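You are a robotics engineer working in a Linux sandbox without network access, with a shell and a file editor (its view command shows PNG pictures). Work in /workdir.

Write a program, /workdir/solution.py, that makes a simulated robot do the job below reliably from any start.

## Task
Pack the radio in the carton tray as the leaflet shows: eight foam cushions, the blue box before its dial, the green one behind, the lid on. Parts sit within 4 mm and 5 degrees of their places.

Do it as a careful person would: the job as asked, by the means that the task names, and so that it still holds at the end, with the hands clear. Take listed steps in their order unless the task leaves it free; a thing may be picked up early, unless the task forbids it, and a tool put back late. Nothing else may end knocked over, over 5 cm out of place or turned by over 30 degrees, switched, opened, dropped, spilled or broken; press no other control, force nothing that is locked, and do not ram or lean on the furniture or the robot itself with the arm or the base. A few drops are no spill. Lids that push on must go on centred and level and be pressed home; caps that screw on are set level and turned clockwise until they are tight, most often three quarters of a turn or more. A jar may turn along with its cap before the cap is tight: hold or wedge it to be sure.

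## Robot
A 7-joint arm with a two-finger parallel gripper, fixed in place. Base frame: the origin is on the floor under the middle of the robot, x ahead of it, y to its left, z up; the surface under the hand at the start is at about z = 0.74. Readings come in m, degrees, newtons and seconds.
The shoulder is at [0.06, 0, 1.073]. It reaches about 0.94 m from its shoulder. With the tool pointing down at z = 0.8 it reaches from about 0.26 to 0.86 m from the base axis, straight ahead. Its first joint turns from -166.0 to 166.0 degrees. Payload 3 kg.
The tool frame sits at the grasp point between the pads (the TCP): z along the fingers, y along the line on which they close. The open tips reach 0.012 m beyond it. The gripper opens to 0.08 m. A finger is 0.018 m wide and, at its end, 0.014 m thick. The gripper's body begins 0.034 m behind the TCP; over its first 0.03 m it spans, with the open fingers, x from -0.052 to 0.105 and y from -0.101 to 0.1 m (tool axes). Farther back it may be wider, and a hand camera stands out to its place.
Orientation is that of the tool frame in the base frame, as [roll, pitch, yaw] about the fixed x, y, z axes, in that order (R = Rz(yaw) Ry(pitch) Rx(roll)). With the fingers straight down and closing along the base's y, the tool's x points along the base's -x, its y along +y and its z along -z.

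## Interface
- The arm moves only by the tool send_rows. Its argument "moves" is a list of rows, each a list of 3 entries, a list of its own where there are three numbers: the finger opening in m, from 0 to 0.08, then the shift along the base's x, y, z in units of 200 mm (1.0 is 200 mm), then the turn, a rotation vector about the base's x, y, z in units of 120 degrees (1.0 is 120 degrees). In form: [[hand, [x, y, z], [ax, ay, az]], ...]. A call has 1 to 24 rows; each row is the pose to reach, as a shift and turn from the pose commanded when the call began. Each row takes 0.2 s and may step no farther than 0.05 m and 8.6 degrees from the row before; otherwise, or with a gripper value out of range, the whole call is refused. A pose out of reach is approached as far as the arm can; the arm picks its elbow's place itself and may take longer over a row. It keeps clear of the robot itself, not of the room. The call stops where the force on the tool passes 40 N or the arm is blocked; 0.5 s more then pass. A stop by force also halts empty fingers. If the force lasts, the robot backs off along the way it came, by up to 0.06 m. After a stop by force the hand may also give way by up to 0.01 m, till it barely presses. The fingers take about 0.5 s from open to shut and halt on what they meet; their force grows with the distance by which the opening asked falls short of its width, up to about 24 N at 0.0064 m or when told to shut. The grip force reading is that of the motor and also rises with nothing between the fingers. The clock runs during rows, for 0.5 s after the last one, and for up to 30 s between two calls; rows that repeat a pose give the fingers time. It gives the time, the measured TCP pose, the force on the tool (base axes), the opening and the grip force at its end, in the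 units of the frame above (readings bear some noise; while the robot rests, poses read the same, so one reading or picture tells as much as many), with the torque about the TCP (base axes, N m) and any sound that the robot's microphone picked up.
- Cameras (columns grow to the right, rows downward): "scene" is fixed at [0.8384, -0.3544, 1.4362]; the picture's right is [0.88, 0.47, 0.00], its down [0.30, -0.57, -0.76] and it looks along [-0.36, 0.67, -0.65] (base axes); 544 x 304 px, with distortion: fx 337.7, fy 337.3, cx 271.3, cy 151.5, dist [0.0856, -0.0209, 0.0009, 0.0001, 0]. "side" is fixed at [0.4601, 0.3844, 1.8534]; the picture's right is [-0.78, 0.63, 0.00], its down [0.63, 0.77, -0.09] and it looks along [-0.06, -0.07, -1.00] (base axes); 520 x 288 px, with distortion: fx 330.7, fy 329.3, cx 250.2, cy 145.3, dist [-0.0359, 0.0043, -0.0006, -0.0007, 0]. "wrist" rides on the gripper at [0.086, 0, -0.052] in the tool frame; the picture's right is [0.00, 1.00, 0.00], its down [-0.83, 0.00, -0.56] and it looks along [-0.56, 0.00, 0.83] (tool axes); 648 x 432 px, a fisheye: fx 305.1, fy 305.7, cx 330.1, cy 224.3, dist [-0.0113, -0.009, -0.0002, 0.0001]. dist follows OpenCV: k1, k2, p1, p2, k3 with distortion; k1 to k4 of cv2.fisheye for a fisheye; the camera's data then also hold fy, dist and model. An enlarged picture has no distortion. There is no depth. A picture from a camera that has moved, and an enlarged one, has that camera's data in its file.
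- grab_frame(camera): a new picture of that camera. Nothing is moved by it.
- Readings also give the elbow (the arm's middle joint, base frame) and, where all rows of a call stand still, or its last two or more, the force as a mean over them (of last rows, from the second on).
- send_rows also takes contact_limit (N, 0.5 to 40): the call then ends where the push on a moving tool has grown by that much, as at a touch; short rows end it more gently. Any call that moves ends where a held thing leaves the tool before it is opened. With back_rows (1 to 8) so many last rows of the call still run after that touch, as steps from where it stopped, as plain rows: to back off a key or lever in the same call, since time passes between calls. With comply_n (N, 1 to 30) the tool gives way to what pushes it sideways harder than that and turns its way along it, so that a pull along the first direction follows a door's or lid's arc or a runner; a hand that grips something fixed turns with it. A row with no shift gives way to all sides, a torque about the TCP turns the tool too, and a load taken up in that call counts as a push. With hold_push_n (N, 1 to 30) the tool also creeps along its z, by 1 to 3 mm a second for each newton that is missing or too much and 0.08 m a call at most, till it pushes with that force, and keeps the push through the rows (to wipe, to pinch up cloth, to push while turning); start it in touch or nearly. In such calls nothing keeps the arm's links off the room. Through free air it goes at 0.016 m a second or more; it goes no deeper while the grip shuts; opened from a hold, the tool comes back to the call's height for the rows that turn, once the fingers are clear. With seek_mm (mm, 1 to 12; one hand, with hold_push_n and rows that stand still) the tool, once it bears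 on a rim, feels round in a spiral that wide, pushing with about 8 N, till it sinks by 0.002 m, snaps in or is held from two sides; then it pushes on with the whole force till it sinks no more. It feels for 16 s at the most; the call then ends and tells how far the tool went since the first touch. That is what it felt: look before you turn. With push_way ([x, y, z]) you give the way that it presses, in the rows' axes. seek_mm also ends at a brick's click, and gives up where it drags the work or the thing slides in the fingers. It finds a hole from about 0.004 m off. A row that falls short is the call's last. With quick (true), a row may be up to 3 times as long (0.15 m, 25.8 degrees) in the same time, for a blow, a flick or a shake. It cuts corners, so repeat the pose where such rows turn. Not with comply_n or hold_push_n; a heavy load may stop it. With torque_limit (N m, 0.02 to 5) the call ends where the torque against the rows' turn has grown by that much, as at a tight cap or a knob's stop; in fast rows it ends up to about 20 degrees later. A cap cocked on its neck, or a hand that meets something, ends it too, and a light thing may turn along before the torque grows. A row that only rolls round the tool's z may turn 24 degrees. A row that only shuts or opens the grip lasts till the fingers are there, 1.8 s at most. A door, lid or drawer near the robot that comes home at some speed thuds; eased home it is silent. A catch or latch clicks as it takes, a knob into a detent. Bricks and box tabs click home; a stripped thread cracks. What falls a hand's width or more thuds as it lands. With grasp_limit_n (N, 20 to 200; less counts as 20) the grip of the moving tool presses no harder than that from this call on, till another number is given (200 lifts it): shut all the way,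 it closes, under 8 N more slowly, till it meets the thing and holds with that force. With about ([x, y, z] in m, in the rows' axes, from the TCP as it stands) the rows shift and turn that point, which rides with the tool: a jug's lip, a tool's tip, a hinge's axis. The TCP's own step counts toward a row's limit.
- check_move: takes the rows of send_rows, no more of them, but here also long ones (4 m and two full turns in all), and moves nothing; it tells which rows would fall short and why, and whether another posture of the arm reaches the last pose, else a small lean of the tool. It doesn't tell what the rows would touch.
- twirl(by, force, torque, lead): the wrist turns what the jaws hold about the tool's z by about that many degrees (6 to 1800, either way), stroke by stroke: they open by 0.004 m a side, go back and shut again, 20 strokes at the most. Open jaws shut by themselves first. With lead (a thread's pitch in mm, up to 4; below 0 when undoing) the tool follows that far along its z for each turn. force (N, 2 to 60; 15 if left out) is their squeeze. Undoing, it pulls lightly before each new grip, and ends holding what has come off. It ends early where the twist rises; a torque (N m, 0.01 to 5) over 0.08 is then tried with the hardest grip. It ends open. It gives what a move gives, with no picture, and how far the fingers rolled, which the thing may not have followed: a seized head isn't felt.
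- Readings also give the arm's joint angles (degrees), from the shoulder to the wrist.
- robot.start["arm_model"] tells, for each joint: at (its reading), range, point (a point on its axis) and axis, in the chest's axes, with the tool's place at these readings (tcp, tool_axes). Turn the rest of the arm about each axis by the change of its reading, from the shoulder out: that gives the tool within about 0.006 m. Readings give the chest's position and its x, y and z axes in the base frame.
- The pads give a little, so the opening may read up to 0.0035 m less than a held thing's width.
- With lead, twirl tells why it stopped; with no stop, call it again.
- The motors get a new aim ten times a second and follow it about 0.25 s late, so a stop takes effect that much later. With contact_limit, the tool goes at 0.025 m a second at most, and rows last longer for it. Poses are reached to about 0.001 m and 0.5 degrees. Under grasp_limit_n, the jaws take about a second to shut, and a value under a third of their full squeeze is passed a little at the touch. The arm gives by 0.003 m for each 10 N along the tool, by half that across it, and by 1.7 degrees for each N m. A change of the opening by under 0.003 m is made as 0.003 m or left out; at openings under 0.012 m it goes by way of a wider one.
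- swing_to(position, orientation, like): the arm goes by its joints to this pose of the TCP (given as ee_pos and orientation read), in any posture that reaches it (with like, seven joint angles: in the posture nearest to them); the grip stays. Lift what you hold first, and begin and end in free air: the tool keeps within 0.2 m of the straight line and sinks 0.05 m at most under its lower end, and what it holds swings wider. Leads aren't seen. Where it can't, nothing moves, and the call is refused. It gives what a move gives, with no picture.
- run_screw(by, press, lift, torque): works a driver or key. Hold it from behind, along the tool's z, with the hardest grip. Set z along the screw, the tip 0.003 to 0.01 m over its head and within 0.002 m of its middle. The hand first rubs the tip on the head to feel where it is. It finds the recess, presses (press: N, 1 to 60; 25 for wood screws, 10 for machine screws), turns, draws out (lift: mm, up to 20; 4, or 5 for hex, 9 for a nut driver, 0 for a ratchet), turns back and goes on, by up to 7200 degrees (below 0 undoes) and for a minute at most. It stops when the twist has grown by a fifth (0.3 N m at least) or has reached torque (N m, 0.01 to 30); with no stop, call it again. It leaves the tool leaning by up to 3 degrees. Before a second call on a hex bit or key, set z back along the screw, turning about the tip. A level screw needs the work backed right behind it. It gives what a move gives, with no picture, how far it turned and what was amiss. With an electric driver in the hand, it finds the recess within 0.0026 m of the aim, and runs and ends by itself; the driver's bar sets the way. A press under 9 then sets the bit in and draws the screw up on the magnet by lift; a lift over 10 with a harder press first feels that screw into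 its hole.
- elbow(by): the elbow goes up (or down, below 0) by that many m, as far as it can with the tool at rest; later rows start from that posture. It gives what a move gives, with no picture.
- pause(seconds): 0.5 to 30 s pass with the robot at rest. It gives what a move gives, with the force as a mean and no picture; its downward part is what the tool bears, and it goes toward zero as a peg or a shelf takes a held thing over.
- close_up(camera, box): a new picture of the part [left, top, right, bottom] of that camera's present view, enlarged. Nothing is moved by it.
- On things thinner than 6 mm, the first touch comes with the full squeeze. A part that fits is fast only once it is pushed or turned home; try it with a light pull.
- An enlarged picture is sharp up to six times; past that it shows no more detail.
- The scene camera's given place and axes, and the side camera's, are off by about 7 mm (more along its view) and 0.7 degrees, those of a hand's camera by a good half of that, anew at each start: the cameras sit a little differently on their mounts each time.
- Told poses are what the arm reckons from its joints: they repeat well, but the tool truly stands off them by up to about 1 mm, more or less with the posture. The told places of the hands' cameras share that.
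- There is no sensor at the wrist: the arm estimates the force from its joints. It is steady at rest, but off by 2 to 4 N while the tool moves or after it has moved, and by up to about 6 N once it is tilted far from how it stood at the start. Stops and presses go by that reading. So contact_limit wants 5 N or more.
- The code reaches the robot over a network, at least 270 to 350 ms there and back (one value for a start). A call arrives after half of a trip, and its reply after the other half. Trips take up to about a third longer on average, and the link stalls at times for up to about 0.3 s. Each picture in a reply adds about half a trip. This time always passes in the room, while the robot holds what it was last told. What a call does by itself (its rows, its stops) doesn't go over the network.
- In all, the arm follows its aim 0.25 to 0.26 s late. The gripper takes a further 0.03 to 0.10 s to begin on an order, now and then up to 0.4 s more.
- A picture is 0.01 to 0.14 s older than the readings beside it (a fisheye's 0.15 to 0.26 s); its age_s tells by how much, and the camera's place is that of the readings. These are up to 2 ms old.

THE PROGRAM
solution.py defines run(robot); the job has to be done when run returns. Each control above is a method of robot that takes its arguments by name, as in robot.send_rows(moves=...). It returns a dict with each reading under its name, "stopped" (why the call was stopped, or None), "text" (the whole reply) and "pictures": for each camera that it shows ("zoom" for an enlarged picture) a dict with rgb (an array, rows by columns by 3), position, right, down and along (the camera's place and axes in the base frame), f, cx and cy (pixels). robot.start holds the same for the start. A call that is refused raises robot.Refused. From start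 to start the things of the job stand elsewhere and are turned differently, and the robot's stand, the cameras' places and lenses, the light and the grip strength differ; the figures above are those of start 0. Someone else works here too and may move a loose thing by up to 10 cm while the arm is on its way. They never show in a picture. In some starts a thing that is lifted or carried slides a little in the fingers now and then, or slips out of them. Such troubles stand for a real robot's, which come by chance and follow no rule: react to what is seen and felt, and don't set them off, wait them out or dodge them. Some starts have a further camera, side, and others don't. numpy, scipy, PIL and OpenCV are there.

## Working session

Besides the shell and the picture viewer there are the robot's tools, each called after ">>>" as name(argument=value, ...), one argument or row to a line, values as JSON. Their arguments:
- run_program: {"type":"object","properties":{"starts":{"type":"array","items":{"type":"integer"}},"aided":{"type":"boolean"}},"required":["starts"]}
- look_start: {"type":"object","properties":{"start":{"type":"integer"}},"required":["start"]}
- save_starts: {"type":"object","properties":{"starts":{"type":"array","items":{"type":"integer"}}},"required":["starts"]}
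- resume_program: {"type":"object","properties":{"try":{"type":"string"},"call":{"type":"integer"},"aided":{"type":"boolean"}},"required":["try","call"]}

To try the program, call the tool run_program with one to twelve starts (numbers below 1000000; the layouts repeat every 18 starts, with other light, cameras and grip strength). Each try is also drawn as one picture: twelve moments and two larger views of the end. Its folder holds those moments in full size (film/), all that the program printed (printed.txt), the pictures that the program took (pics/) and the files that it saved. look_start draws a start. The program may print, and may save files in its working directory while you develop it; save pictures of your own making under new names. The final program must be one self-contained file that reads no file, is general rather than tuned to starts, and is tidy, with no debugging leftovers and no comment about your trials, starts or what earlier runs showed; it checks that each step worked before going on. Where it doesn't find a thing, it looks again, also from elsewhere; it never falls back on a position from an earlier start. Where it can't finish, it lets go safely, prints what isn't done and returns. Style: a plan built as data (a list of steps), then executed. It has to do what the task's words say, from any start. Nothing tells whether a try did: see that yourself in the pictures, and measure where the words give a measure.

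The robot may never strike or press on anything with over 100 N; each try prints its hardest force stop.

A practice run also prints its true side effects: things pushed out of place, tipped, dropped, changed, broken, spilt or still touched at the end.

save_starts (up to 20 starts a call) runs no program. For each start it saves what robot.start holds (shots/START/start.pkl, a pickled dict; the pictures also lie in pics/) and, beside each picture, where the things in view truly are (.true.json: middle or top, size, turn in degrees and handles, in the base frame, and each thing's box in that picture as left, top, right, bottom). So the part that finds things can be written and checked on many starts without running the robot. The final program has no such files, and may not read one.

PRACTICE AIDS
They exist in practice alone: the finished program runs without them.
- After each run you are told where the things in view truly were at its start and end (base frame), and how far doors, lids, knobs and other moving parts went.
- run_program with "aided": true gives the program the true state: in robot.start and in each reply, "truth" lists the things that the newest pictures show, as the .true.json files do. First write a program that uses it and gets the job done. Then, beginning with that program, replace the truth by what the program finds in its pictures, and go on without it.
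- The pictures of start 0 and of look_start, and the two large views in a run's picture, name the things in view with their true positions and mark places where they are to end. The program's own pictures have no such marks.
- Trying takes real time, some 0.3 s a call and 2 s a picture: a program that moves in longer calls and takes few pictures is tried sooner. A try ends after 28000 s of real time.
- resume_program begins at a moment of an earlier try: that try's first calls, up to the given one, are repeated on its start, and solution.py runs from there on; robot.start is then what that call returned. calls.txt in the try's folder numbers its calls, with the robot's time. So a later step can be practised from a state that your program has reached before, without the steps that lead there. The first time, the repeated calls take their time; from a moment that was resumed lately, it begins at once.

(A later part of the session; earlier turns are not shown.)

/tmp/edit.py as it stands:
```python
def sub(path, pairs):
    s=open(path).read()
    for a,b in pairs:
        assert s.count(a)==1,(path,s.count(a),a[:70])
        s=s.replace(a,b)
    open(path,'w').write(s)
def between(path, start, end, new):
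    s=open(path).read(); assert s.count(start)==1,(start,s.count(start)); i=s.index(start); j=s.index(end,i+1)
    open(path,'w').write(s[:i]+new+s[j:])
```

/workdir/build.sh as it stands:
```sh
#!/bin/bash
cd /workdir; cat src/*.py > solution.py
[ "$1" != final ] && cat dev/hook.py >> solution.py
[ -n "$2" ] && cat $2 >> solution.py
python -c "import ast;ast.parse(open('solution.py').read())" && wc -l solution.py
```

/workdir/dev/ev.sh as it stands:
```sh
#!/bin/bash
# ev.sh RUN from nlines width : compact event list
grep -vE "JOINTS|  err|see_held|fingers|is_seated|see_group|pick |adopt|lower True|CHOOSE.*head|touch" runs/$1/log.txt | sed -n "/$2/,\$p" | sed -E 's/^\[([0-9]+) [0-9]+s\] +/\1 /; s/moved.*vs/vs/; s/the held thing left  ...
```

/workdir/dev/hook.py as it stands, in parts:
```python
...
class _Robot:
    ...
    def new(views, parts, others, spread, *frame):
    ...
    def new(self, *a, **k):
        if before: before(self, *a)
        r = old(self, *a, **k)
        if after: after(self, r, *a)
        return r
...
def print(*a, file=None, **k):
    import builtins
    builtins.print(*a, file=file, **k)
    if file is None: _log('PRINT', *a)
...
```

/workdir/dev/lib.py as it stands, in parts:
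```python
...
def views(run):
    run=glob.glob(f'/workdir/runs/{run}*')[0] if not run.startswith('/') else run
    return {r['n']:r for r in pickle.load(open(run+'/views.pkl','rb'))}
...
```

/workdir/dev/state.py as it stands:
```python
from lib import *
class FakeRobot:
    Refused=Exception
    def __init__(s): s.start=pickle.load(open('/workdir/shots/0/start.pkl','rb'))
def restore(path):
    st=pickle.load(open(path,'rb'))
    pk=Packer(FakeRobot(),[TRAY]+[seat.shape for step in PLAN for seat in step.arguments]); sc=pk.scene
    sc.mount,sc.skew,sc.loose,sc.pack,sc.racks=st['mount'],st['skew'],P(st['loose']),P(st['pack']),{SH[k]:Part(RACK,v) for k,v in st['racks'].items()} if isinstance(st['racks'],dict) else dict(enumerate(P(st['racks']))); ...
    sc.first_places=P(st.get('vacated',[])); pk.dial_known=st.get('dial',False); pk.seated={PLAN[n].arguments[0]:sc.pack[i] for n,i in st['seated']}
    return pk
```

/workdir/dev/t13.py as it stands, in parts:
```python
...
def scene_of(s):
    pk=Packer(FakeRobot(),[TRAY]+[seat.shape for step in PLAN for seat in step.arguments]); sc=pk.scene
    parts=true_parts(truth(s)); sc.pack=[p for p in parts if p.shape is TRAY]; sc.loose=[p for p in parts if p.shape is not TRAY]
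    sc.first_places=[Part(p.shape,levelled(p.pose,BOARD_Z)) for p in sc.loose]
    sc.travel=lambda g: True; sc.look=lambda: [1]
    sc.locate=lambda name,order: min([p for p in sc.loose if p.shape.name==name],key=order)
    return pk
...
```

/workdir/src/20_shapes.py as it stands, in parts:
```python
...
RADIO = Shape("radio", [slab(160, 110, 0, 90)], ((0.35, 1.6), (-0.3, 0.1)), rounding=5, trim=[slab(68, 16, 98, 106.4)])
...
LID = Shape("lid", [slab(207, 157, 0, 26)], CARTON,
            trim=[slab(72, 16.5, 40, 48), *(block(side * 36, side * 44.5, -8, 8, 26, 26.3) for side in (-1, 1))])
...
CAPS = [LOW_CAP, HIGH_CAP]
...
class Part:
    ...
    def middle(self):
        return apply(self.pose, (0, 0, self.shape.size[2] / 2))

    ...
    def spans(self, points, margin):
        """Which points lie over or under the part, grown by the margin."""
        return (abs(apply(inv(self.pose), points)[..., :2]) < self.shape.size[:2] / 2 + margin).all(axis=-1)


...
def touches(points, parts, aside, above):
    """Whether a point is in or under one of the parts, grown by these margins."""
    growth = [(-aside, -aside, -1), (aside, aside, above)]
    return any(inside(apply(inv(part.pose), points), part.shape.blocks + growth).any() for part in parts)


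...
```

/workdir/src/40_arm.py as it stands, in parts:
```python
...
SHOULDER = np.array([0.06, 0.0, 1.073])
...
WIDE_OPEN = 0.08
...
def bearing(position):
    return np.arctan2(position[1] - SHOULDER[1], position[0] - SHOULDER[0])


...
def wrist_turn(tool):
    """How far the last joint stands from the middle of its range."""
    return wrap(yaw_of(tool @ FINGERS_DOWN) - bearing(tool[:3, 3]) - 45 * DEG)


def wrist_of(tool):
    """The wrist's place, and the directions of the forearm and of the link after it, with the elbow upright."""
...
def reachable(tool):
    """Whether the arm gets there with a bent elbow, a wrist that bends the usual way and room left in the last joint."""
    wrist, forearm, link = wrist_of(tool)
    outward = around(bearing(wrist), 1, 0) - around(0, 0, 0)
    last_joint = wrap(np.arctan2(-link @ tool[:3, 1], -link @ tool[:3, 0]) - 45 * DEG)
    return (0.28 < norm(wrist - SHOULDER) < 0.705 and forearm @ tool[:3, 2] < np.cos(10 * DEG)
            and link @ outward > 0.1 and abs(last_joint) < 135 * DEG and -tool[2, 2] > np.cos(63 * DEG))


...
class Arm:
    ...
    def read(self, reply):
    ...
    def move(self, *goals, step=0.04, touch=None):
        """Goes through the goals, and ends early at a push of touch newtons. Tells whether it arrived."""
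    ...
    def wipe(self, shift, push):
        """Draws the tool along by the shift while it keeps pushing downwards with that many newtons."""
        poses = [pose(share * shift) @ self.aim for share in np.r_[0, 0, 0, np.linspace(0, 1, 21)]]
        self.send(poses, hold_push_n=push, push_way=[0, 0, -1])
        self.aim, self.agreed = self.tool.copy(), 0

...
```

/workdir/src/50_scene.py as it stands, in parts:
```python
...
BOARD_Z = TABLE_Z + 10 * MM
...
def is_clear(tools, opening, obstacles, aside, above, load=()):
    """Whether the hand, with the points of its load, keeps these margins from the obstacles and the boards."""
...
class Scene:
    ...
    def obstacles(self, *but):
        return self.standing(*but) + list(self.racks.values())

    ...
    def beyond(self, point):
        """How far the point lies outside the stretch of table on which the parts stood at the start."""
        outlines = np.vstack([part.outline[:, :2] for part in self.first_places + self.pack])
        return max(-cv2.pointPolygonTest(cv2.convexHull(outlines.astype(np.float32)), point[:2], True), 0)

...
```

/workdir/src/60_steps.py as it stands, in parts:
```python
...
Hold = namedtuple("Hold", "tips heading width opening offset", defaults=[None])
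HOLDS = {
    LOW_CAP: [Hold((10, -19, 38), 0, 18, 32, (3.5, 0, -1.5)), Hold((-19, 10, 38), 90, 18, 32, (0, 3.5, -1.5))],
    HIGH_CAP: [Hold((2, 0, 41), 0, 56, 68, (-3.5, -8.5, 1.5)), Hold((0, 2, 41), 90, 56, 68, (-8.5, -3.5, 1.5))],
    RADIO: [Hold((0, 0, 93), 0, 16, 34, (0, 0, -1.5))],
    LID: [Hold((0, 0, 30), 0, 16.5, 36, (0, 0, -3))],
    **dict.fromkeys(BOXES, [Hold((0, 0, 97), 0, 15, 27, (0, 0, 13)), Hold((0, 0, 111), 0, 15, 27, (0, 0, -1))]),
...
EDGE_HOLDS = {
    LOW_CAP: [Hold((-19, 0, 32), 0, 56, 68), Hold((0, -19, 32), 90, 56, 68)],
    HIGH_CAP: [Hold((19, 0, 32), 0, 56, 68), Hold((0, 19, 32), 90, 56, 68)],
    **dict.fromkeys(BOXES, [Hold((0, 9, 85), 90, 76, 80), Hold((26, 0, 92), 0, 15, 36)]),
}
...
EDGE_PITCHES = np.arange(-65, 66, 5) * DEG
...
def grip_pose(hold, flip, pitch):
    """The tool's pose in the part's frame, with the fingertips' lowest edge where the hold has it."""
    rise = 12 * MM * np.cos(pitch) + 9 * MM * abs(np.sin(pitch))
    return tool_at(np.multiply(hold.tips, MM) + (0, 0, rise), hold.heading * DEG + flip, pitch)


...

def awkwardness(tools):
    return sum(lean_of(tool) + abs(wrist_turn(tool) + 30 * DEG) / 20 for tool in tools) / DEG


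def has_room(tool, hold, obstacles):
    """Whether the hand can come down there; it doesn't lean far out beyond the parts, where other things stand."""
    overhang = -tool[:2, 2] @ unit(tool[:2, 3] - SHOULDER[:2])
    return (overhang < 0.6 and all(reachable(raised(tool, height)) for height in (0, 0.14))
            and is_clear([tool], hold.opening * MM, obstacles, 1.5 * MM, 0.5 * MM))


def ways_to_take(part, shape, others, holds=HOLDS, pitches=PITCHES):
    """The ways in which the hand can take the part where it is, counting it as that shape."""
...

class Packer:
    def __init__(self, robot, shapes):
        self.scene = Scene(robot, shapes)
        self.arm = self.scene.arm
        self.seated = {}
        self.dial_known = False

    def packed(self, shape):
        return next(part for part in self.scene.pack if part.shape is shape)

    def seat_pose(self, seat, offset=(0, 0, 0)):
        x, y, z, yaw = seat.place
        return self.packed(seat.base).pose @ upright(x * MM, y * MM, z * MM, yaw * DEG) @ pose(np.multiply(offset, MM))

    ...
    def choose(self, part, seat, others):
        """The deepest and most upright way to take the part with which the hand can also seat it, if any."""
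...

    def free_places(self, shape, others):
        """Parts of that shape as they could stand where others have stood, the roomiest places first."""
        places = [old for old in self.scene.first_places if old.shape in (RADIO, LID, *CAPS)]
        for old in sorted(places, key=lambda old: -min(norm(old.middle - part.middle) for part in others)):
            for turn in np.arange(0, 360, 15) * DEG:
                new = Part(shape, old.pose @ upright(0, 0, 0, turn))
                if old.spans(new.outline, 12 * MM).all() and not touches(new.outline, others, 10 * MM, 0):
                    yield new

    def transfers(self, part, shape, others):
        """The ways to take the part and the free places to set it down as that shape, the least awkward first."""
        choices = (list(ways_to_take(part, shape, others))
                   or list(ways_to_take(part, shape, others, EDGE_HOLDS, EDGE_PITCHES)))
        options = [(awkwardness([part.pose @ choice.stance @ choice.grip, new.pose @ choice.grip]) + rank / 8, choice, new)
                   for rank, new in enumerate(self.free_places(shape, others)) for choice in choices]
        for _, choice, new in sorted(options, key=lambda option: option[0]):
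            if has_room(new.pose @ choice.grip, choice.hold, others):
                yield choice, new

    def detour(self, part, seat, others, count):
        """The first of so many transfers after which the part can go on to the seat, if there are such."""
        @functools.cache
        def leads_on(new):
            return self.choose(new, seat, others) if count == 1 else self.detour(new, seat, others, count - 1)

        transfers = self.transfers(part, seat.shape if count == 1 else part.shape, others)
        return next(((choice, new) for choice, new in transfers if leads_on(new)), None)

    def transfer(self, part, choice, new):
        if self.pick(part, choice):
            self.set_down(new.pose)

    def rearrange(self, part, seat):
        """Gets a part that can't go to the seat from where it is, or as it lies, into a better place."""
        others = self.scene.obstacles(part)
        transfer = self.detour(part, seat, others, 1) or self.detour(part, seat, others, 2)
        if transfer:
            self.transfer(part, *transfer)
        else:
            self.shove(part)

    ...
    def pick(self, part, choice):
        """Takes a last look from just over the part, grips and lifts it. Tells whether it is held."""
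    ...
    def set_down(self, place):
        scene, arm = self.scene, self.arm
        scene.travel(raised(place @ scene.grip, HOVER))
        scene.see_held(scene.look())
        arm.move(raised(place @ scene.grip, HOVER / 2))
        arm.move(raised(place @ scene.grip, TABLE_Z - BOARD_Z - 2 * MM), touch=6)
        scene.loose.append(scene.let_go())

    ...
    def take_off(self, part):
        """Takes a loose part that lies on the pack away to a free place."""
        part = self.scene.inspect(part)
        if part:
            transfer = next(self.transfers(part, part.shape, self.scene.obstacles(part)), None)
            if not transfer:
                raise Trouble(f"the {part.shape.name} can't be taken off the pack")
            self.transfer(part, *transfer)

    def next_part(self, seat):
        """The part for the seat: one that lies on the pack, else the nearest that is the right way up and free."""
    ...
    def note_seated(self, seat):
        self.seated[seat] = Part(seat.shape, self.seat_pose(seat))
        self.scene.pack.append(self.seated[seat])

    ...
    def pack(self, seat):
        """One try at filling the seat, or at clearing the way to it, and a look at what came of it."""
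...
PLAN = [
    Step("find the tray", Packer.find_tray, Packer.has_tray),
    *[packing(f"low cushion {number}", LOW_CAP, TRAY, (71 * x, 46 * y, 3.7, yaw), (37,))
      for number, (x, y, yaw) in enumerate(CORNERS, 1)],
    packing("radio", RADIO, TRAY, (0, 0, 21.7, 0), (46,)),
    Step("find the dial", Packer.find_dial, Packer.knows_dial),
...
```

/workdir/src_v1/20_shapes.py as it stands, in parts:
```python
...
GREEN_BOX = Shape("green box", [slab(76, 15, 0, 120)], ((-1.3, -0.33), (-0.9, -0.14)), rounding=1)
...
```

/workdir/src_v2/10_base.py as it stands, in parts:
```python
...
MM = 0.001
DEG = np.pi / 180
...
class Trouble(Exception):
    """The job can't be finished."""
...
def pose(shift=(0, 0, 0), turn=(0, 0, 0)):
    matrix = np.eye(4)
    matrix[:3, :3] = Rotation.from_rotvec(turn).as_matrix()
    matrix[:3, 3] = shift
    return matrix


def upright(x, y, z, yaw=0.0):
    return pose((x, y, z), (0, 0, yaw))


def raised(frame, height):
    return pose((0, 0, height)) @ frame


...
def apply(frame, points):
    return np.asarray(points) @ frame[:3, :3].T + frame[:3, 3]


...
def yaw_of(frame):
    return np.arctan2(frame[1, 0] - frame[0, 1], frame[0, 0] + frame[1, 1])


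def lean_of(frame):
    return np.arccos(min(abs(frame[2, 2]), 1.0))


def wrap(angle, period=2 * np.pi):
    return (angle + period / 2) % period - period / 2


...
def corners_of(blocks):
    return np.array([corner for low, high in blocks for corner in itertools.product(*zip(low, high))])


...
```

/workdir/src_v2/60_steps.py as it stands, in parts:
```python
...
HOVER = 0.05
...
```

```bash
cd /workdir; for r in 021_start4 024_start7 024_start9 024_start16 022_start20; do echo == $r; grep -E "CHOOSE|SHORT|TRANSFER|SETDOWN" runs/$r/log.txt | cut -c1-170 | tail -8; done; cat > dev/t14.py <<'E'
from t13 import *
for s,sh in ((4,GREEN_BOX),(4,LID),(7,LID),(9,LID),(16,LID),(2,LID),(10,LID)):
    pk=scene_of(s); sc=pk.scene
    part=[p for p in sc.loose if p.shape is sh][0]
    print(s,sh.name,part.middle,'r',norm(part.middle[:2]-SHOULDER[:2]),'yaw rel',wrap(yaw_of(part.pose)-bearing(part.middle),np.pi)/DEG, 'tray rel',wrap(yaw_of(sc.pack[0].pose)-bearing(sc.pack[0].middle),np.pi)/DEG)
    for hold in HOLDS[sh]:
      for flip in (0,np.pi):
        for pitch in (-35,-20,0,20,35):
            t=part.pose@grip_pose(hold,flip,pitch*DEG); w,f,l=wrist_of(t); w2,*_=wrist_of(raised(t,0.14))
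            print('   ',hold.tips[2],flip>0,pitch,'d %.3f %.3f'%(norm(w-SHOULDER),norm(w2-SHOULDER)),'j6 %.0f'%(np.arccos(f@t[:3,2])/DEG),'j7 %.0f'%(wrap(np.arctan2(-l@t[:3,1],-l@t[:3,0])-45*DEG)/DEG),reachable(t),has_room(t,hold,[part]))
E
cd dev; python t14.py | head -64
```

```text
== 021_start4
[35 105s] CHOOSE low (-71.3, -46.3, 3.7, 0) (90, 'head 35 pitch 0')
[52 136s] CHOOSE low (71.3, -46.3, 3.7, 90) (90, 'head -57 pitch 0')
[74 177s] CHOOSE low (71.3, -46.3, 3.7, 90) (0, 'head -50 pitch 0')
[92 205s] CHOOSE low (71.3, 46.3, 3.7, 180) (90, 'head 21 pitch 0')
[111 237s] CHOOSE low (-71.3, 46.3, 3.7, 270) (90, 'head -76 pitch 0')
[129 270s] CHOOSE radio (0, 0, 21.7, 0) (0, 'head -109 pitch 0')
== 024_start7
[191 446s] CHOOSE blue (0, -64.5, -18, 0) ((0, 0, 97), 'head -17 pitch 0')
[215 497s] CHOOSE green (0, 64.5, -18, 180) ((0, 0, 97), 'head -3 pitch -15')
[241 552s] CHOOSE high (-70.1, -45.1, 52, 0) ((2, 0, 41), 'head -44 pitch 0')
[269 621s] CHOOSE high (70.1, -45.1, 52, 90) ((0, 2, 41), 'head 128 pitch 0')
[298 694s] CHOOSE high (70.1, 45.1, 52, 180) ((2, 0, 41), 'head 39 pitch 0')
[326 765s] CHOOSE high (-70.1, 45.1, 52, 270) ((0, 2, 41), 'head 30 pitch 0')
[353 829s] CHOOSE lid (0, 0, 85.5, 0) None
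[365 864s] CHOOSE lid (0, 0, 85.5, 0) ((0, 0, 30), 'head -109 pitch -5')
== 024_start9
[226 525s] CHOOSE high (70.1, -45.1, 52, 90) ((0, 2, 41), 'head 131 pitch 0')
[253 595s] CHOOSE high (70.1, 45.1, 52, 180) None
[253 595s] TRANSFER high [485. 623. 777.] -> high lean 0 head -48
[259 608s] SETDOWN [557.5 566.6 748.8] (0, 2, 41) lean 0 head -26
[273 638s] CHOOSE high (70.1, 45.1, 52, 180) ((2, 0, 41), 'head -116 pitch 0')
[300 707s] CHOOSE high (-70.1, 45.1, 52, 270) ((0, 2, 41), 'head 34 pitch 0')
[326 772s] CHOOSE lid (0, 0, 85.5, 0) None
[338 806s] CHOOSE lid (0, 0, 85.5, 0) ((0, 0, 30), 'head -110 pitch 0')
== 024_start16
[226 517s] TRANSFER high [557. 555. 776.] -> high lean 15 head 36
[233 532s] SETDOWN [706.5 137.1 749.2] (0, 2, 41) lean 15 head 5
[254 582s] CHOOSE high (-70.1, -45.1, 52, 0) ((2, 0, 41), 'head -78 pitch 0')
[279 642s] CHOOSE high (70.1, -45.1, 52, 90) ((0, 2, 41), 'head -61 pitch 0')
[305 707s] CHOOSE high (70.1, 45.1, 52, 180) ((2, 0, 41), 'head 26 pitch 0')
[332 772s] CHOOSE high (-70.1, 45.1, 52, 270) ((0, 2, 41), 'head 19 pitch 0')
[359 840s] CHOOSE lid (0, 0, 85.5, 0) None
[371 876s] CHOOSE lid (0, 0, 85.5, 0) ((0, 0, 30), 'head -108 pitch 0')
== 022_start20
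[98 216s] CHOOSE radio (0, 0, 21.7, 0) (0, 'head -63 pitch 0')
[115 249s] CHOOSE blue box (0, -64.5, -18, 0) (0, 'head -1 pitch 0')
[133 284s] CHOOSE green box (0, 64.5, -18, 180) (0, 'head 1 pitch 0')
[153 324s] CHOOSE high (-70.1, -45.1, 52, 0) (0, 'head -54 pitch 0')
[174 371s] CHOOSE high (70.1, -45.1, 52, 90) (0, 'head 29 pitch 0')
[194 417s] CHOOSE high (70.1, 45.1, 52, 180) (0, 'head 26 pitch -5')
[216 470s] CHOOSE high (-70.1, 45.1, 52, 270) (90, 'head 19 pitch 0')
[244 538s] CHOOSE lid (0, 0, 84.7, 0) (0, 'head -104 pitch -30')
4 green box [0.79 0.08 0.81] r 0.7362506366720507 yaw rel 40.84028033907205 tray rel -87.81706941480373
    97 False -35 d 0.586 0.582 j6 27 j7 40 True True
    97 False -20 d 0.603 0.609 j6 33 j7 16 True True
    97 False 0 d 0.648 0.662 j6 54 j7 -4 True True
    97 False 20 d 0.707 0.722 j6 85 j7 -10 False False
    97 False 35 d 0.752 0.765 j6 107 j7 -9 False False
    97 True -35 d 0.752 0.765 j6 107 j7 171 False False
    97 True -20 d 0.707 0.722 j6 85 j7 170 False False
    97 True 0 d 0.648 0.662 j6 54 j7 176 False False
    97 True 20 d 0.603 0.609 j6 33 j7 -164 False False
    97 True 35 d 0.586 0.582 j6 27 j7 -140 False False
    111 False -35 d 0.585 0.584 j6 27 j7 39 True True
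    111 False -20 d 0.602 0.612 j6 34 j7 15 True True
    111 False 0 d 0.648 0.665 j6 55 j7 -4 True True
    111 False 20 d 0.707 0.725 j6 86 j7 -10 False False
    111 False 35 d 0.752 0.767 j6 108 j7 -9 False False
    111 True -35 d 0.752 0.767 j6 108 j7 171 False False
    111 True -20 d 0.707 0.725 j6 86 j7 170 False False
    111 True 0 d 0.648 0.665 j6 55 j7 176 False False
    111 True 20 d 0.602 0.612 j6 34 j7 -165 False False
    111 True 35 d 0.585 0.584 j6 27 j7 -141 False False
4 lid [0.86 0.26 0.76] r 0.8408596791379641 yaw rel -44.15482877812698 tray rel -87.81706941480373
    30 False -35 d 0.695 0.682 j6 37 j7 -121 True False
    30 False -20 d 0.714 0.707 j6 51 j7 -102 False False
    30 False 0 d 0.757 0.756 j6 72 j7 -89 False False
    30 False 20 d 0.811 0.812 j6 89 j7 -84 False False
    30 False 35 d 0.854 0.854 j6 101 j7 -83 False False
    30 True -35 d 0.854 0.854 j6 101 j7 97 False False
    30 True -20 d 0.811 0.812 j6 89 j7 96 False False
    30 True 0 d 0.757 0.756 j6 72 j7 91 False False
    30 True 20 d 0.714 0.707 j6 51 j7 78 False False
    30 True 35 d 0.695 0.682 j6 37 j7 59 True True
7 lid [0.93 0.19 0.76] r 0.8869374273306996 yaw rel -62.17145820858748 tray rel -6.58674078692959
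    30 False -35 d 0.763 0.753 j6 60 j7 -129 False False
    30 False -20 d 0.775 0.770 j6 64 j7 -118 False False
    30 False 0 d 0.802 0.802 j6 73 j7 -107 False False
    30 False 20 d 0.839 0.839 j6 84 j7 -100 False False
    30 False 35 d 0.869 0.867 j6 94 j7 -97 False False
    30 True -35 d 0.869 0.867 j6 94 j7 83 False False
    30 True -20 d 0.839 0.839 j6 84 j7 80 False False
    30 True 0 d 0.802 0.802 j6 73 j7 73 False False
    30 True 20 d 0.775 0.770 j6 64 j7 62 False False
    30 True 35 d 0.763 0.753 j6 60 j7 51 False False
9 lid [0.92 0.19 0.76] r 0.884005090483081 yaw rel -64.21245385918635 tray rel 18.524687601339433
    30 False -35 d 0.763 0.753 j6 62 j7 -131 False False
    30 False -20 d 0.774 0.770 j6 65 j7 -120 False False
    30 False 0 d 0.800 0.799 j6 73 j7 -109 False False
    30 False 20 d 0.833 0.833 j6 84 j7 -102 False False
    30 False 35 d 0.863 0.860 j6 93 j7 -99 False False
    30 True -35 d 0.863 0.860 j6 93 j7 81 False False
    30 True -20 d 0.833 0.833 j6 84 j7 78 False False
    30 True 0 d 0.800 0.799 j6 73 j7 71 False False
    30 True 20 d 0.774 0.770 j6 65 j7 60 False False
    30 True 35 d 0.763 0.753 j6 62 j7 49 False False
16 lid [0.9  0.23 0.76] r 0.8679400900983892 yaw rel -60.093004965660874 tray rel -78.91813353674416
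    30 False -35 d 0.741 0.730 j6 59 j7 -127 False False
    30 False -20 d 0.754 0.749 j6 63 j7 -116 False False
    30 False 0 d 0.784 0.783 j6 73 j7 -105 False False
    30 False 20 d 0.822 0.822 j6 85 j7 -98 False False
    30 False 35 d 0.854 0.852 j6 95 j7 -96 False False
    30 True -35 d 0.854 0.852 j6 95 j7 84 False False
    30 True -20 d 0.822 0.822 j6 85 j7 82 False False
    30 True 0 d 0.784 0.783 j6 73 j7 75 False False
    30 True 20 d 0.754 0.749 j6 63 j7 64 False False
```

```bash
cd /workdir; grep -n "def drag" -A32 src_v2/60_steps.py; grep -n "def reachable" -A10 src_v2/40_arm.py; grep -E "DRAGGED|CHOOSE lid" -A2 runs/024_start7/log.txt | cut -c1-170; cat > dev/t14.py <<'E'
from t13 import *
def dry(pk):
    sc=pk.scene; arm=pk.arm
    arm.move=lambda *a,**k: True
    arm.wipe=lambda shift,push: print('   wipe',shift*1000,'lean',lean_of(sc.last)/DEG,'head',wrist_turn(sc.last)/DEG)
    def travel(g): sc.last=g; return True
    sc.travel=travel
    pk.transfer=lambda p,c,new: print('   transfer',NAME[p.shape],p.middle*1000,'->',NAME[new.shape],new.middle*1000,'lean',lean_of(p.pose@c.stance@c.grip)/DEG,lean_of(new.pose@c.grip)/DEG)
if __name__=='__main__':
  for s in (4,7,9,16):
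    pk=scene_of(s); sc=pk.scene; dry(pk); print('start',s)
    for step in PLAN:
        if not step.arguments: continue
        seat=step.arguments[0]
        part=pk.next_part(seat)
        c=pk.choose(part,seat,sc.obstacles(part))
        if not c:
            print(step.name,part.middle); t=time.time()
            try: pk.rearrange(part,seat)
            except Trouble as e: print('   ',e)
            print('    took',time.time()-t)
        sc.loose.remove(part); pk.note_seated(seat)
E
cd dev; python t14.py
```

```text
129:    def drag_closer(self, part):
130-        """Draws a flat part that is too far off towards the robot with the fingertips. Tells whether it tried."""
131-        scene, arm = self.scene, self.arm
132-        obstacles = scene.obstacles(part)
133-        options = []
134-        for slant, distance in itertools.product(np.arange(-45, 46, 15) * DEG, np.arange(0.03, 0.101, 0.01)):
135-            way = apply(upright(0, 0, 0, bearing(part.middle) + slant), (-1, 0, 0))
136-            if not any(touches(part.outline + share * distance * way, obstacles, 6 * MM, 0) for share in (0.5, 1)):
137-                options.append((distance * np.cos(slant), distance, way))
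138-        options.sort(key=lambda option: -option[0])
139-        for (_, distance, way), pitch in itertools.product(options, np.arange(0, -26, -5) * DEG):
140-            inset = min((part.shape.size[:2] / 2 - 15 * MM) / (abs(way @ part.pose[:3, :2]) + 1e-6))
141-            top = apply(part.pose, (0, 0, part.shape.size[2])) + inset * way
142-            tool = grip_pose(Hold(top / MM, 0, 0, 0), bearing(top), pitch)
143-            if reachable(raised(tool, 0.03)) and reachable(tool) and is_clear([tool], 0, obstacles, MM, 0):
144-                arm.opening = 0
145-                if scene.travel(raised(tool, 0.02)) and not arm.move(raised(tool, -8 * MM), touch=6):
146-                    pressed = raised(arm.aim, -2 * MM)
147-                    arm.move(pressed, pose(distance * way) @ pressed, step=0.008, free=False)
148-                    part.pose = pose(distance * way) @ part.pose
149-                arm.opening = WIDE_OPEN / 2
150-                arm.move(raised(arm.aim, 0.03))
151-                return True
152-        return False
153-
154-    def pick(self, part, choice):
155-        """Takes a last look from just over the part, grips and lifts it. Tells whether it is held."""
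156-        scene, arm, hold = self.scene, self.arm, choice.hold
157-        arm.opening = hold.opening * MM
158-        if not scene.travel(backed_off(part.pose @ choice.stance @ choice.grip, HOVER)):
159-            return False
160-        found = fit(scene.look(), [part], scene.standing(part), CLOSELY)
161-        if found.score < GOOD_SCORE:
26:def reachable(tool):
27-    """Whether the arm gets there with a bent elbow and room left in the wrist, which bends farthest outward."""
28-    flange = tool[:3, 3] - 0.207 * tool[:3, 2] - SHOULDER
29-    along = flange @ tool[:3, 2]
30-    stretch = np.hypot(along, norm(flange - along * tool[:3, 2]) - 0.088)
31-    outward = abs(wrap(np.arctan2(tool[1, 2], tool[0, 2]) - bearing(tool[:3, 3]))) < 50 * DEG
32-    upright_enough = -tool[2, 2] > np.cos((68 if outward else 38) * DEG)
33-    return upright_enough and 0.24 < stretch < 0.705 and abs(wrist_turn(tool)) < 135 * DEG
34-
35-
36-def waypoints(start, goal, step):
[353 829s] CHOOSE lid (0, 0, 85.5, 0) None
[355 838s] STOP row 2: touch [839.9 191.6 787.1] F [0.3, 0.2, 0.2] w 0.0
[357 843s] DRAGGED True [826.7 192.2 747.6]
[361 852s]   v100+101 see_group trayx12 0.76/1794 moved [ 0.1 -0.1 -0.2][0.  0.1 0. ] vs [-1.1 -0.7 -0.4] yaw -0.5 tilt 0.1/0
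[361 852s]   v100+101 see_group radiox5 0.76/1068 moved [ 0.1  0.  -0.2][ 0.  0. -0.] vs [-1.2 -0.8 -0.3] yaw -0.1 tilt 0.0/0
--
[365 864s] CHOOSE lid (0, 0, 85.5, 0) ((0, 0, 30), 'head -109 pitch -5')
[368 871s]   v104 pick lidx1 0.82/105 moved [ 0.2 -0.1  1. ][ 0.1  0.  -0.1] vs [-1.2  0.1 -0.1] yaw 0.3 tilt 0.0/0
[371 876s] fingers 0 -> 15.2 F [-0.5  0.3 -0.7]
Still running in the background as job /tmp/bash_jobs.1000/42eadcc7d640 (pid 6605).
```

```bash
cat /tmp/bash_jobs.1000/42eadcc7d640/stdout | tail -12; kill -- -$(cat /tmp/bash_jobs.1000/42eadcc7d640/pid)
```

```text
34-
35-
36-def waypoints(start, goal, step):
[353 829s] CHOOSE lid (0, 0, 85.5, 0) None
[355 838s] STOP row 2: touch [839.9 191.6 787.1] F [0.3, 0.2, 0.2] w 0.0
[357 843s] DRAGGED True [826.7 192.2 747.6]
[361 852s]   v100+101 see_group trayx12 0.76/1794 moved [ 0.1 -0.1 -0.2][0.  0.1 0. ] vs [-1.1 -0.7 -0.4] yaw -0.5 tilt 0.1/0
[361 852s]   v100+101 see_group radiox5 0.76/1068 moved [ 0.1  0.  -0.2][ 0.  0. -0.] vs [-1.2 -0.8 -0.3] yaw -0.1 tilt 0.0/0
--
[365 864s] CHOOSE lid (0, 0, 85.5, 0) ((0, 0, 30), 'head -109 pitch -5')
[368 871s]   v104 pick lidx1 0.82/105 moved [ 0.2 -0.1  1. ][ 0.1  0.  -0.1] vs [-1.2  0.1 -0.1] yaw 0.3 tilt 0.0/0
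[371 876s] fingers 0 -> 15.2 F [-0.5  0.3 -0.7]
```

```bash
cd /workdir/dev; cat > t15.py <<'E'
from t14 import *
import cProfile,pstats
pk=scene_of(4); sc=pk.scene; dry(pk)
for step in PLAN:
    if not step.arguments: continue
    seat=step.arguments[0]
    part=pk.next_part(seat)
    if step.name=='green box': break
    sc.loose.remove(part); pk.note_seated(seat)
others=sc.obstacles(part)
for c in ways_to_take(part,seat.shape,others):
    t=pk.seat_pose(seat,c.hold.offset)@c.grip; w,f,l=wrist_of(t);w2,*_=wrist_of(raised(t,0.14))
    print(c.hold.tips,'pitch %.0f'%(np.arcsin(c.grip[2,0])/DEG),'d %.3f %.3f'%(norm(w-SHOULDER),norm(w2-SHOULDER)),'j6 %.0f'%(np.arccos(f@t[:3,2])/DEG),'j7 %.0f'%(wrap(np.arctan2(-l@t[:3,1],-l@t[:3,0])-45*DEG)/DEG),reachable(t),has_room(t,c.hold,others))
pr=cProfile.Profile(); pr.enable(); r=pk.choose(part,seat,others); pr.disable(); pstats.Stats(pr).sort_stats('cumtime').print_stats(12)
print(len(list(pk.free_places(part.shape,others))))
E
timeout 300 python -u t15.py | cut -c1-150; grep -E "green|lid" ../runs/022_start22/log.txt 2>/dev/null| head -3;  grep -E "CHOOSE (green|lid)|SHORT|PRINT" ../runs/021_start4/log.txt; ls ../runs | grep -E "start(4|22)$"
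```

```text
(0, 0, 97) pitch -35 d 0.703 0.711 j6 73 j7 -154 False False
(0, 0, 97) pitch -30 d 0.701 0.710 j6 71 j7 -151 False False
(0, 0, 97) pitch -25 d 0.699 0.710 j6 69 j7 -149 False False
(0, 0, 97) pitch -20 d 0.697 0.709 j6 67 j7 -146 False False
(0, 0, 97) pitch -15 d 0.696 0.709 j6 66 j7 -143 False False
(0, 0, 97) pitch -10 d 0.696 0.709 j6 65 j7 -140 False False
(0, 0, 97) pitch -5 d 0.695 0.709 j6 64 j7 -136 False False
(0, 0, 97) pitch 0 d 0.696 0.710 j6 64 j7 -133 True False
(0, 0, 97) pitch 5 d 0.697 0.711 j6 65 j7 -130 True False
(0, 0, 97) pitch 10 d 0.698 0.712 j6 66 j7 -126 True False
(0, 0, 111) pitch -35 d 0.703 0.711 j6 73 j7 -154 False False
(0, 0, 111) pitch -30 d 0.701 0.710 j6 71 j7 -151 False False
(0, 0, 111) pitch -25 d 0.699 0.710 j6 69 j7 -149 False False
(0, 0, 111) pitch -20 d 0.697 0.709 j6 67 j7 -146 False False
(0, 0, 111) pitch -15 d 0.696 0.709 j6 66 j7 -143 False False
(0, 0, 111) pitch -10 d 0.696 0.709 j6 65 j7 -140 False False
(0, 0, 111) pitch -5 d 0.695 0.709 j6 64 j7 -136 False False
(0, 0, 111) pitch 0 d 0.696 0.710 j6 64 j7 -133 True False
(0, 0, 111) pitch 5 d 0.697 0.711 j6 65 j7 -130 True False
(0, 0, 111) pitch 10 d 0.698 0.712 j6 66 j7 -126 True False
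(0, 0, 97) pitch -35 d 0.711 0.719 j6 78 j7 65 False False
(0, 0, 97) pitch -30 d 0.708 0.717 j6 75 j7 63 False False
(0, 0, 97) pitch -25 d 0.705 0.716 j6 72 j7 62 True False
(0, 0, 97) pitch -20 d 0.702 0.714 j6 70 j7 59 True False
(0, 0, 97) pitch -15 d 0.700 0.713 j6 68 j7 57 True False
(0, 0, 97) pitch -10 d 0.698 0.712 j6 66 j7 54 True False
(0, 0, 97) pitch -5 d 0.697 0.711 j6 65 j7 50 True False
(0, 0, 97) pitch 0 d 0.696 0.710 j6 64 j7 47 True False
(0, 0, 97) pitch 5 d 0.695 0.709 j6 64 j7 44 True False
(0, 0, 97) pitch 10 d 0.696 0.709 j6 65 j7 40 True False
(0, 0, 111) pitch -35 d 0.711 0.719 j6 78 j7 65 False False
(0, 0, 111) pitch -30 d 0.708 0.717 j6 75 j7 63 False False
(0, 0, 111) pitch -25 d 0.705 0.716 j6 72 j7 62 True False
(0, 0, 111) pitch -20 d 0.702 0.714 j6 70 j7 59 True False
(0, 0, 111) pitch -15 d 0.700 0.713 j6 68 j7 57 True False
(0, 0, 111) pitch -10 d 0.698 0.712 j6 66 j7 54 True False
(0, 0, 111) pitch -5 d 0.697 0.711 j6 65 j7 50 True False
(0, 0, 111) pitch 0 d 0.696 0.710 j6 64 j7 47 True False
(0, 0, 111) pitch 5 d 0.695 0.709 j6 64 j7 44 True False
(0, 0, 111) pitch 10 d 0.696 0.709 j6 65 j7 40 True False
         107039 function calls (106999 primitive calls) in 0.195 seconds

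   Ordered by: cumulative time
   List reduced from 93 to 12 due to restriction <12>

   ncalls  tottime  percall  cumtime  percall filename:lineno(function)
        1    0.000    0.000    0.195    0.195 <string>:1053(choose)
      280    0.001    0.000    0.183    0.001 <string>:1020(has_room)
        1    0.000    0.000    0.182    0.182 {built-in method builtins.sorted}
       41    0.001    0.000    0.180    0.004 <string>:1027(ways_to_take)
       40    0.000    0.000    0.119    0.003 <string>:737(is_clear)
       40    0.000    0.000    0.111    0.003 <string>:223(touches)
       40    0.000    0.000    0.111    0.003 {built-in method builtins.any}
      560    0.002    0.000    0.111    0.000 <string>:226(<genexpr>)
      544    0.049    0.000    0.095    0.000 <string>:93(inside)
      280    0.000    0.000    0.060    0.000 {built-in method builtins.all}
      626    0.000    0.000    0.060    0.000 <string>:1023(<genexpr>)
      346    0.003    0.000    0.057    0.000 <string>:607(reachable)


120
008_start22
021_start4
028_start4
```

```bash
cd /workdir; cat > /tmp/e4.py <<'E'
import sys; sys.path.insert(0,'/tmp')
from edit import *
sub('src/40_arm.py',[("0.28 < norm(wrist - SHOULDER) < 0.705","0.28 < norm(wrist - SHOULDER) < 0.713")])
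p='src/60_steps.py'
between(p,'def awkwardness(tools):','def has_room','''def awkwardness(tools):
    """In degrees of lean; a wrist turned far and an arm that is nearly straight count as well."""
    return sum((lean_of(tool) + abs(wrist_turn(tool) + 30 * DEG) / 20) / DEG
               + max(norm(wrist_of(tool)[0] - SHOULDER) - 0.68, 0) / MM for tool in tools)


''')
between(p,'    def free_places(self','    def pick(self','''    def free_places(self, shape, others):
        """Parts of that shape as they could stand where others have stood, the roomiest places first."""
        places = [old for old in self.scene.first_places if old.shape in (RADIO, LID, *CAPS)]
        for old in sorted(places, key=lambda old: -min(norm(old.middle - part.middle) for part in others)):
            for turn in np.arange(0, 360, 30) * DEG:
                new = Part(shape, old.pose @ upright(0, 0, 0, turn))
                if old.spans(new.outline, 12 * MM).all() and not touches(new.outline, others, 10 * MM, 0):
                    yield new

    def transfer(self, part, choice, new):
        if self.pick(part, choice):
            self.set_down(new.pose)

    def rearrange(self, part, seat):
        """Brings a part that can't go to the seat from where it is, or as it lies, a step closer to that."""
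        others = self.scene.obstacles(part)
        goals = [new for new in self.free_places(seat.shape, others) if self.choose(new, seat, others)]
        way = way_to(part, goals, others)
        if not way and any(ways_to_take(part, part.shape, others)):
            stopovers = (new for new in self.free_places(part.shape, others) if way_to(new, goals, others))
            way = way_to(part, list(itertools.islice(stopovers, 12)), others)
        if way:
            self.transfer(part, *way)
        else:
            self.shove(part)

    def shoves(self, part, others):
        """Shifts over free table after which the hand could take the part: short ones, towards the robot first."""
        headings = bearing(part.middle) + np.pi + np.array(sorted(range(-180, 180, 15), key=abs)) * DEG
        for lean, distance, heading in itertools.product((0, 35 * DEG), (0.04, 0.07, 0.1, 0.14), headings):
            shift = apply(upright(0, 0, 0, heading), (distance, 0, 0))
            new = Part(part.shape, upright(*(part.middle + shift)[:2], BOARD_Z, yaw_of(part.pose)))
            if (self.scene.beyond(new.middle) <= self.scene.beyond(part.middle)
                    and not any(touches(part.outline + share * shift, others, 4 * MM, 0) for share in (0.5, 1))
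                    and any(ways_to_take(new, new.shape, others, HOLDS, np.linspace(-lean, lean, 5)))):
                yield shift

    def shove(self, part):
        """Draws a part that can't be gripped into the open with the fingertips. A tipped cushion rolls over."""
        scene, arm, others = self.scene, self.arm, self.scene.obstacles(part)
        tools = sorted(ways_to_press(part, others), key=lambda tool: awkwardness([tool]))
        for shift, tool in itertools.product(self.shoves(part, others), tools):
            end = raised(pose(shift) @ tool, -4 * MM)
            if reachable(end) and is_clear([end], 0, others, 3 * MM, 0):
                arm.opening = 0
                if scene.travel(raised(tool, 0.025)):
                    arm.move(raised(tool, -10 * MM), touch=6)
                    arm.wipe(shift, push=7)
                    part.pose = pose(shift) @ part.pose
                arm.move(raised(arm.aim, HOVER))
                arm.opening = WIDE_OPEN / 2
                return
        raise Trouble(f"the {part.shape.name} can't be gripped where it is")

''')
sub(p,[('''class Packer:
''','''def ways_to_press(part, others):
    """Poses of the tool with its shut fingers on top of the part, in the middle or on the robot's side."""
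    tops = apply(part.pose, np.vstack([corners_of(part.shape.body), part.shape.skin]))
    tops = tops[tops[:, 2] > tops[:, 2].max() - 3 * MM]
    middle, nearest = tops.mean(axis=0), min(tops, key=lambda top: norm(top - SHOULDER))
    points = [middle] + [0.3 * middle + 0.7 * nearest] * (part.shape is LID)
    for point, turn, pitch in itertools.product(points, range(0, 360, 15), range(-45, 46, 15)):
        tool = grip_pose(Hold(point / MM, 0, 0, 0), turn * DEG, pitch * DEG)
        if (reachable(tool) and is_clear([raised(tool, -4 * MM)], 0, others, 3 * MM, 0)
                and is_clear([raised(tool, 4 * MM)], 0, [part], 0, 0)):
            yield tool


def way_to(part, places, others):
    """The least awkward way to take the part and one of the places, the earlier the better, to set it down at."""
    shape = places[0].shape if places else part.shape
    choices = (list(ways_to_take(part, shape, others))
               or list(ways_to_take(part, shape, others, EDGE_HOLDS, EDGE_PITCHES)))
    costs = [awkwardness([part.pose @ choice.stance @ choice.grip]) for choice in choices]
    options = [(cost + lean_of(choice.grip) / DEG + rank / 4, choice, new)
               for cost, choice in zip(costs, choices) for rank, new in enumerate(places)]
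    options.sort(key=lambda option: option[0])
    return next(((choice, new) for _, choice, new in options if has_room(new.pose @ choice.grip, choice.hold, others)),
                None)


class Packer:
'''),
('''            transfer = next(self.transfers(part, part.shape, self.scene.obstacles(part)), None)
            if not transfer:
                raise Trouble(f"the {part.shape.name} can't be taken off the pack")
            self.transfer(part, *transfer)
''','''            others = self.scene.obstacles(part)
            way = way_to(part, list(self.free_places(part.shape, others)), others)
            if not way:
                raise Trouble(f"the {part.shape.name} can't be taken off the pack")
            self.transfer(part, *way)
''')])
E
python /tmp/e4.py; cd dev; timeout 250 python -u t13.py; timeout 300 python -u t14.py
```

```text
0 12 tray r=0.59 st6 lo10 lo0 lo0 lo0 ra0 bl0 gr0 hi0 hi10 hi0 hi0 li0
1 12 tray r=0.62 st6 lo0 lo0 lo0 lo0 ra0 bl0 gr0 hi0 hi0 hi5 hi0 li0
2 12 tray r=0.71 st6 lo0 lo0 lo0 lo0 ra0 bl0 gr0 hi0 hi0 hi5 hi0 li25
3 12 tray r=0.66 st6 lo0 lo0 lo0 lo0 ra0 bl0 gr0 hi10 hi10 hi5 hi0 li0
4 12 tray r=0.72 st6 lo0 lo0 lo0 lo0 ra0 bl0 gr0 hi5 hi0 hi5 hi0 li25
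5 12 tray r=0.60 st6 lo0 lo0 lo0 lo0 ra0 bl0 gr0 hi0 hi0 hi0 hi0 li0
6 12 tray r=0.54 st6 lo0 lo0 lo0 lo0 ra0 bl0 gr0 hi10 hi10 hi0 hi0 li0
7 12 tray r=0.68 st6 lo0 lo0 lo0 lo0 ra0 bl5 gr15 hi0 hi0 hi0 hi0 liX
8 12 tray r=0.59 st6 lo0 lo0 lo0 lo0 ra0 bl0 gr0 hi0 hi10 hi0 hi0 li0
9 12 tray r=0.65 st6 lo0 lo0 lo0 lo0 ra0 bl0 gr10 hi0 hi0 hi0 hi0 liX
10 12 tray r=0.64 st6 lo10 lo0 lo0 lo0 ra0 bl0 gr0 hi10 hi10 hi0 hi0 li20
11 12 tray r=0.61 st6 lo0 lo0 lo0 lo0 ra0 bl0 gr0 hi0 hi0 hi15 hi0 li0
12 12 tray r=0.55 st6 lo0 lo0 lo0 lo0 ra0 bl0 gr0 hi10 hi0 hi0 hi0 li0
13 12 tray r=0.60 st6 lo0 lo0 lo0 lo0 ra0 bl0 gr0 hi0 hi10 hi0 hi0 li0
14 12 tray r=0.63 st6 lo0 lo0 lo0 lo0 ra0 bl0 gr0 hi0 hi10 hi0 hi0 li0
15 12 tray r=0.66 st6 lo0 lo0 lo0 lo0 ra0 bl0 gr0 hi0 hi0 hi15 hi0 li10
16 12 tray r=0.70 st6 lo0 lo0 lo0 lo0 ra0 bl0 gr10 hi10 hi0 hi0 hi0 liX
17 12 tray r=0.67 st6 lo0 lo0 lo0 lo0 ra0 bl0 gr0 hi0 hi10 hi0 hi0 li0
start 4
start 7
lid [0.93 0.19 0.76]
   wipe [-97.75 -21.08   0.  ] lean 15.000000000000018 head -29.90547011662025
    took 1.7034156322479248
start 9
lid [0.92 0.19 0.76]
   wipe [-97.74 -21.15   0.  ] lean 15.000000000000018 head -30.158787636208306
    took 1.776627779006958
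start 16
lid [0.9  0.23 0.76]
   wipe [-96.55 -26.04   0.  ] lean 15.000000000000018 head 12.321946929961321
    took 1.7282812595367432
```

```bash
cd /workdir/dev; cat > t15.py <<'E'
from t14 import *
import re
for arg in sys.argv[1:]:
    run,k=arg.split(':'); log=open(f'/workdir/runs/{run}/log.txt').read(); steps=dict(re.findall(r'STEP (\d+) (.*)',log)); k=k or list(steps)[-1]
    pk=restore(f'/workdir/runs/{run}/state{k}.pkl'); sc=pk.scene; dry(pk); sc.look=lambda:[1]
    sc.locate=lambda name,order: min([p for p in sc.loose if p.shape.name==name],key=order)
    seat=[s for s in PLAN if s.name==steps[k]][0].arguments[0]
    print(arg,steps[k],[(NAME[p.shape],(p.middle*1000).round().tolist(),round(lean_of(p.pose)/DEG)) for p in sc.loose],'tray',sc.pack[0].middle)
    part=pk.next_part(seat); c=pk.choose(part,seat,sc.obstacles(part)); t=time.time()
    print('  part',NAME[part.shape],part.middle,c and c.hold)
    if not c:
        try: pk.rearrange(part,seat)
        except Trouble as e: print('   ',e)
    print('    took',time.time()-t)
E
timeout 500 python -u t15.py 028_start1: 028_start3:19 028_start3: 028_start6:4 028_start6:
```

```text
028_start1: high cushion 4 [('lid', [802.0, 251.0, 764.0], 0)] tray [0.52 0.42 0.76]Traceback (most recent call last):
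  File "/workdir/dev/t15.py", line 9, in <module>
    part=pk.next_part(seat); c=pk.choose(part,seat,sc.obstacles(part)); t=time.time()
  File "<string>", line 1275, in next_part
  File "/workdir/dev/t15.py", line 6, in <lambda>
    sc.locate=lambda name,order: min([p for p in sc.loose if p.shape.name==name],key=order)
                                 ~~~^^^^^^^^^^^^^^^^^^^^^^^^^^^^^^^^^^^^^^^^^^^^^^^^^^^^^^^
ValueError: min() iterable argument is empty
```

```bash
cd /workdir; grep -E "STEP|PRINT" runs/028_start1/log.txt | tail -12; dev/ev.sh 028_start1 "STEP 1[4-9]" 60 190 | tail -42
```

```text
[150 354s] STEP 7 radio
[170 398s] STEP 8 find the dial
[172 403s] STEP 9 blue box
[187 448s] STEP 10 blue box
[212 501s] STEP 11 green box
[237 555s] STEP 12 high cushion 1
[264 621s] STEP 13 high cushion 2
[339 885s] STEP 14 high cushion 2
[369 944s] STEP 15 high cushion 2
[395 1008s] STEP 16 high cushion 3
[422 1074s] STEP 17 high cushion 4
[439 1128s] PRINT Stopped because the cushion can't be gripped where it is. Not done: high cushion 4, lid
339 STEP 14 high cushion 2
343 v111+112 inspect highx1 0.75/319 vs [-0.1 -0.9 0.1] yaw 40.2 tilt 0.4/90
354 lower False [-0.1 -0.7 45.3][-0.1 -0.1 -0. ] [0.6 0. 5.1]
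359 lower False [-0. 1.3 45.2][ 0.3 0.4 -0.1] [-0.2 0.4 2.4]
359 SETDOWN [621.6 172.9 750. ] lean 1 head -85
369 STEP 15 high cushion 2
373 v119+120 inspect highx1 0.78/299 vs [-0.2 -0.8 0.3] yaw -23.8 tilt 0.7/90
395 STEP 16 high cushion 3
399 v125+126 inspect highx1 0.76/299 vs [ 0.1 -1.2 0.3] yaw -16.8 tilt 0.6/90
422 STEP 17 high cushion 4
435 discover 2 [('lid', [802, 251, 764], 0), ('high', [645, 384, 769], 2)] missing {}
439 v137+138 inspect highx1 0.83/170 vs [-0.8 -1. 0.2] yaw -1.1 tilt 0.7/90
439 CHOOSE high (-70.1, 45.1, 52, 270) None
439 DRAGGED from high [645.3 384. 768.2] tilt 0
439 PRINT Stopped because the cushion can't be gripped where it is. Not done: high cushion 4, lid
440 SCORE low 1.3/0,0.7/0,0.4/0,1.0/0,69.9/7 high 1.0,1.9,1.3 radio 1.0/0 blue 1.5/1 green 1.5/0 lid 348.6/26
440 END real 1678 cpu 354
```

```bash
cd /workdir/dev; cat > t15.py <<'E'
from t14 import *
import re
def setup(arg):
    run,k,*extra=arg.split(':'); log=open(f'/workdir/runs/{run}/log.txt').read(); steps=dict(re.findall(r'STEP (\d+) (.*)',log)); k=k or list(steps)[-1]
    pk=restore(f'/workdir/runs/{run}/state{k}.pkl'); sc=pk.scene; dry(pk); sc.look=lambda:[1]
    if extra: sc.loose+=P(views(run)[int(extra[0])]['fits'][-1]['found'])
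    sc.locate=lambda name,order: min([p for p in sc.loose if p.shape.name==name],key=order)
    seat=[s for s in PLAN if s.name==steps[k]][0].arguments[0]
    print(arg,steps[k],[(NAME[p.shape],(p.middle*1000).round().tolist(),round(lean_of(p.pose)/DEG)) for p in sc.loose],'tray',sc.pack[0].middle)
    return pk,seat
if __name__=='__main__':
  for arg in sys.argv[1:]:
    pk,seat=setup(arg); sc=pk.scene
    try: part=pk.next_part(seat)
    except ValueError: continue
    c=pk.choose(part,seat,sc.obstacles(part)); t=time.time()
    print('  part',NAME[part.shape],part.middle,apply(inv(sc.pack[0].pose),part.middle)*1000,c and c.hold)
    if not c:
        try: pk.rearrange(part,seat)
        except Trouble as e: print('   ',e)
    print('    took',time.time()-t)
E
timeout 500 python -u t15.py 028_start1::138 028_start3:19 028_start3: 028_start6:4 028_start6:
```

```text
028_start1::138 high cushion 4 [('lid', [802.0, 251.0, 764.0], 0), ('high', [645.0, 384.0, 768.0], 0)] tray [0.52 0.42 0.76]
  part high [0.65 0.38 0.77] [-134.01  -16.63   28.18] None
   wipe [ 21.95 -33.44   0.  ] lean 45.00000000000001 head -123.26737567884592
    took 17.784849882125854
028_start3:19 high cushion 4 [('lid', [753.0, 295.0, 760.0], 0), ('low', [449.0, 735.0, 774.0], 15)] tray [0.47 0.51 0.76]
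  part low [0.45 0.73 0.77] [201.15 101.45  33.54] None
   transfer low [449.36 734.58 773.54] -> low [ 75.48 681.62 778.  ] lean 39.54885135698354 35.0
    took 16.575281381607056
028_start3: high cushion 4 [('lid', [753.0, 295.0, 760.0], 0), ('low', [452.0, 734.0, 773.0], 12)] tray [0.47 0.51 0.76]
  part low [0.45 0.73 0.77] [201.27  99.01  32.75] None
   transfer low [452.48 734.37 772.75] -> low [ 75.48 681.62 778.  ] lean 47.901007843676624 30.000000000000004
    took 15.835023403167725
028_start6:4 low cushion 2 [('radio', [586.0, 135.0, 793.0], 0), ('lid', [765.0, 209.0, 765.0], 0), ('low', [90.0, 625.0, 779.0], 0), ('high', [168.0, 692.0, 779.0], 0), ('high', [299.0, 692.0, 777.0], 0), ('high', [363.0, 620.0, 779.0], 0), ('high', [226.0, 624.0, 777.0], 0), ('low', [151.0, 556.0, 778.0], 0), ('blue', [677.0, 32.0, 812.0], 0), ('green', [703.0, 2.0, 809.0], 0), ('high', [428.0, 395.0, 773.0], 1)] tray [0.46 0.36 0.76]
  part high [0.43 0.4  0.77] [32.44 32.47 32.52] None
   transfer high [427.61 395.01 772.52] -> low [284.18 552.52 778.  ] lean 54.445517654844664 34.999999999999986
    took 3.5694751739501953
028_start6: high cushion 2 [('lid', [765.0, 209.0, 765.0], 0), ('high', [168.0, 692.0, 779.0], 0), ('high', [587.0, 135.0, 777.0], 1)] tray [0.46 0.36 0.76]
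  part high [0.59 0.13 0.78] [-233.07 -116.71   37.1 ] Hold(tips=(0, 2, 41), heading=90, width=56, opening=68, offset=(-8.5, -3.5, 1.5))
    took 0.00031185150146484375
```

```bash
cd /workdir; ./build.sh dev
```

```text
1538 solution.py
```

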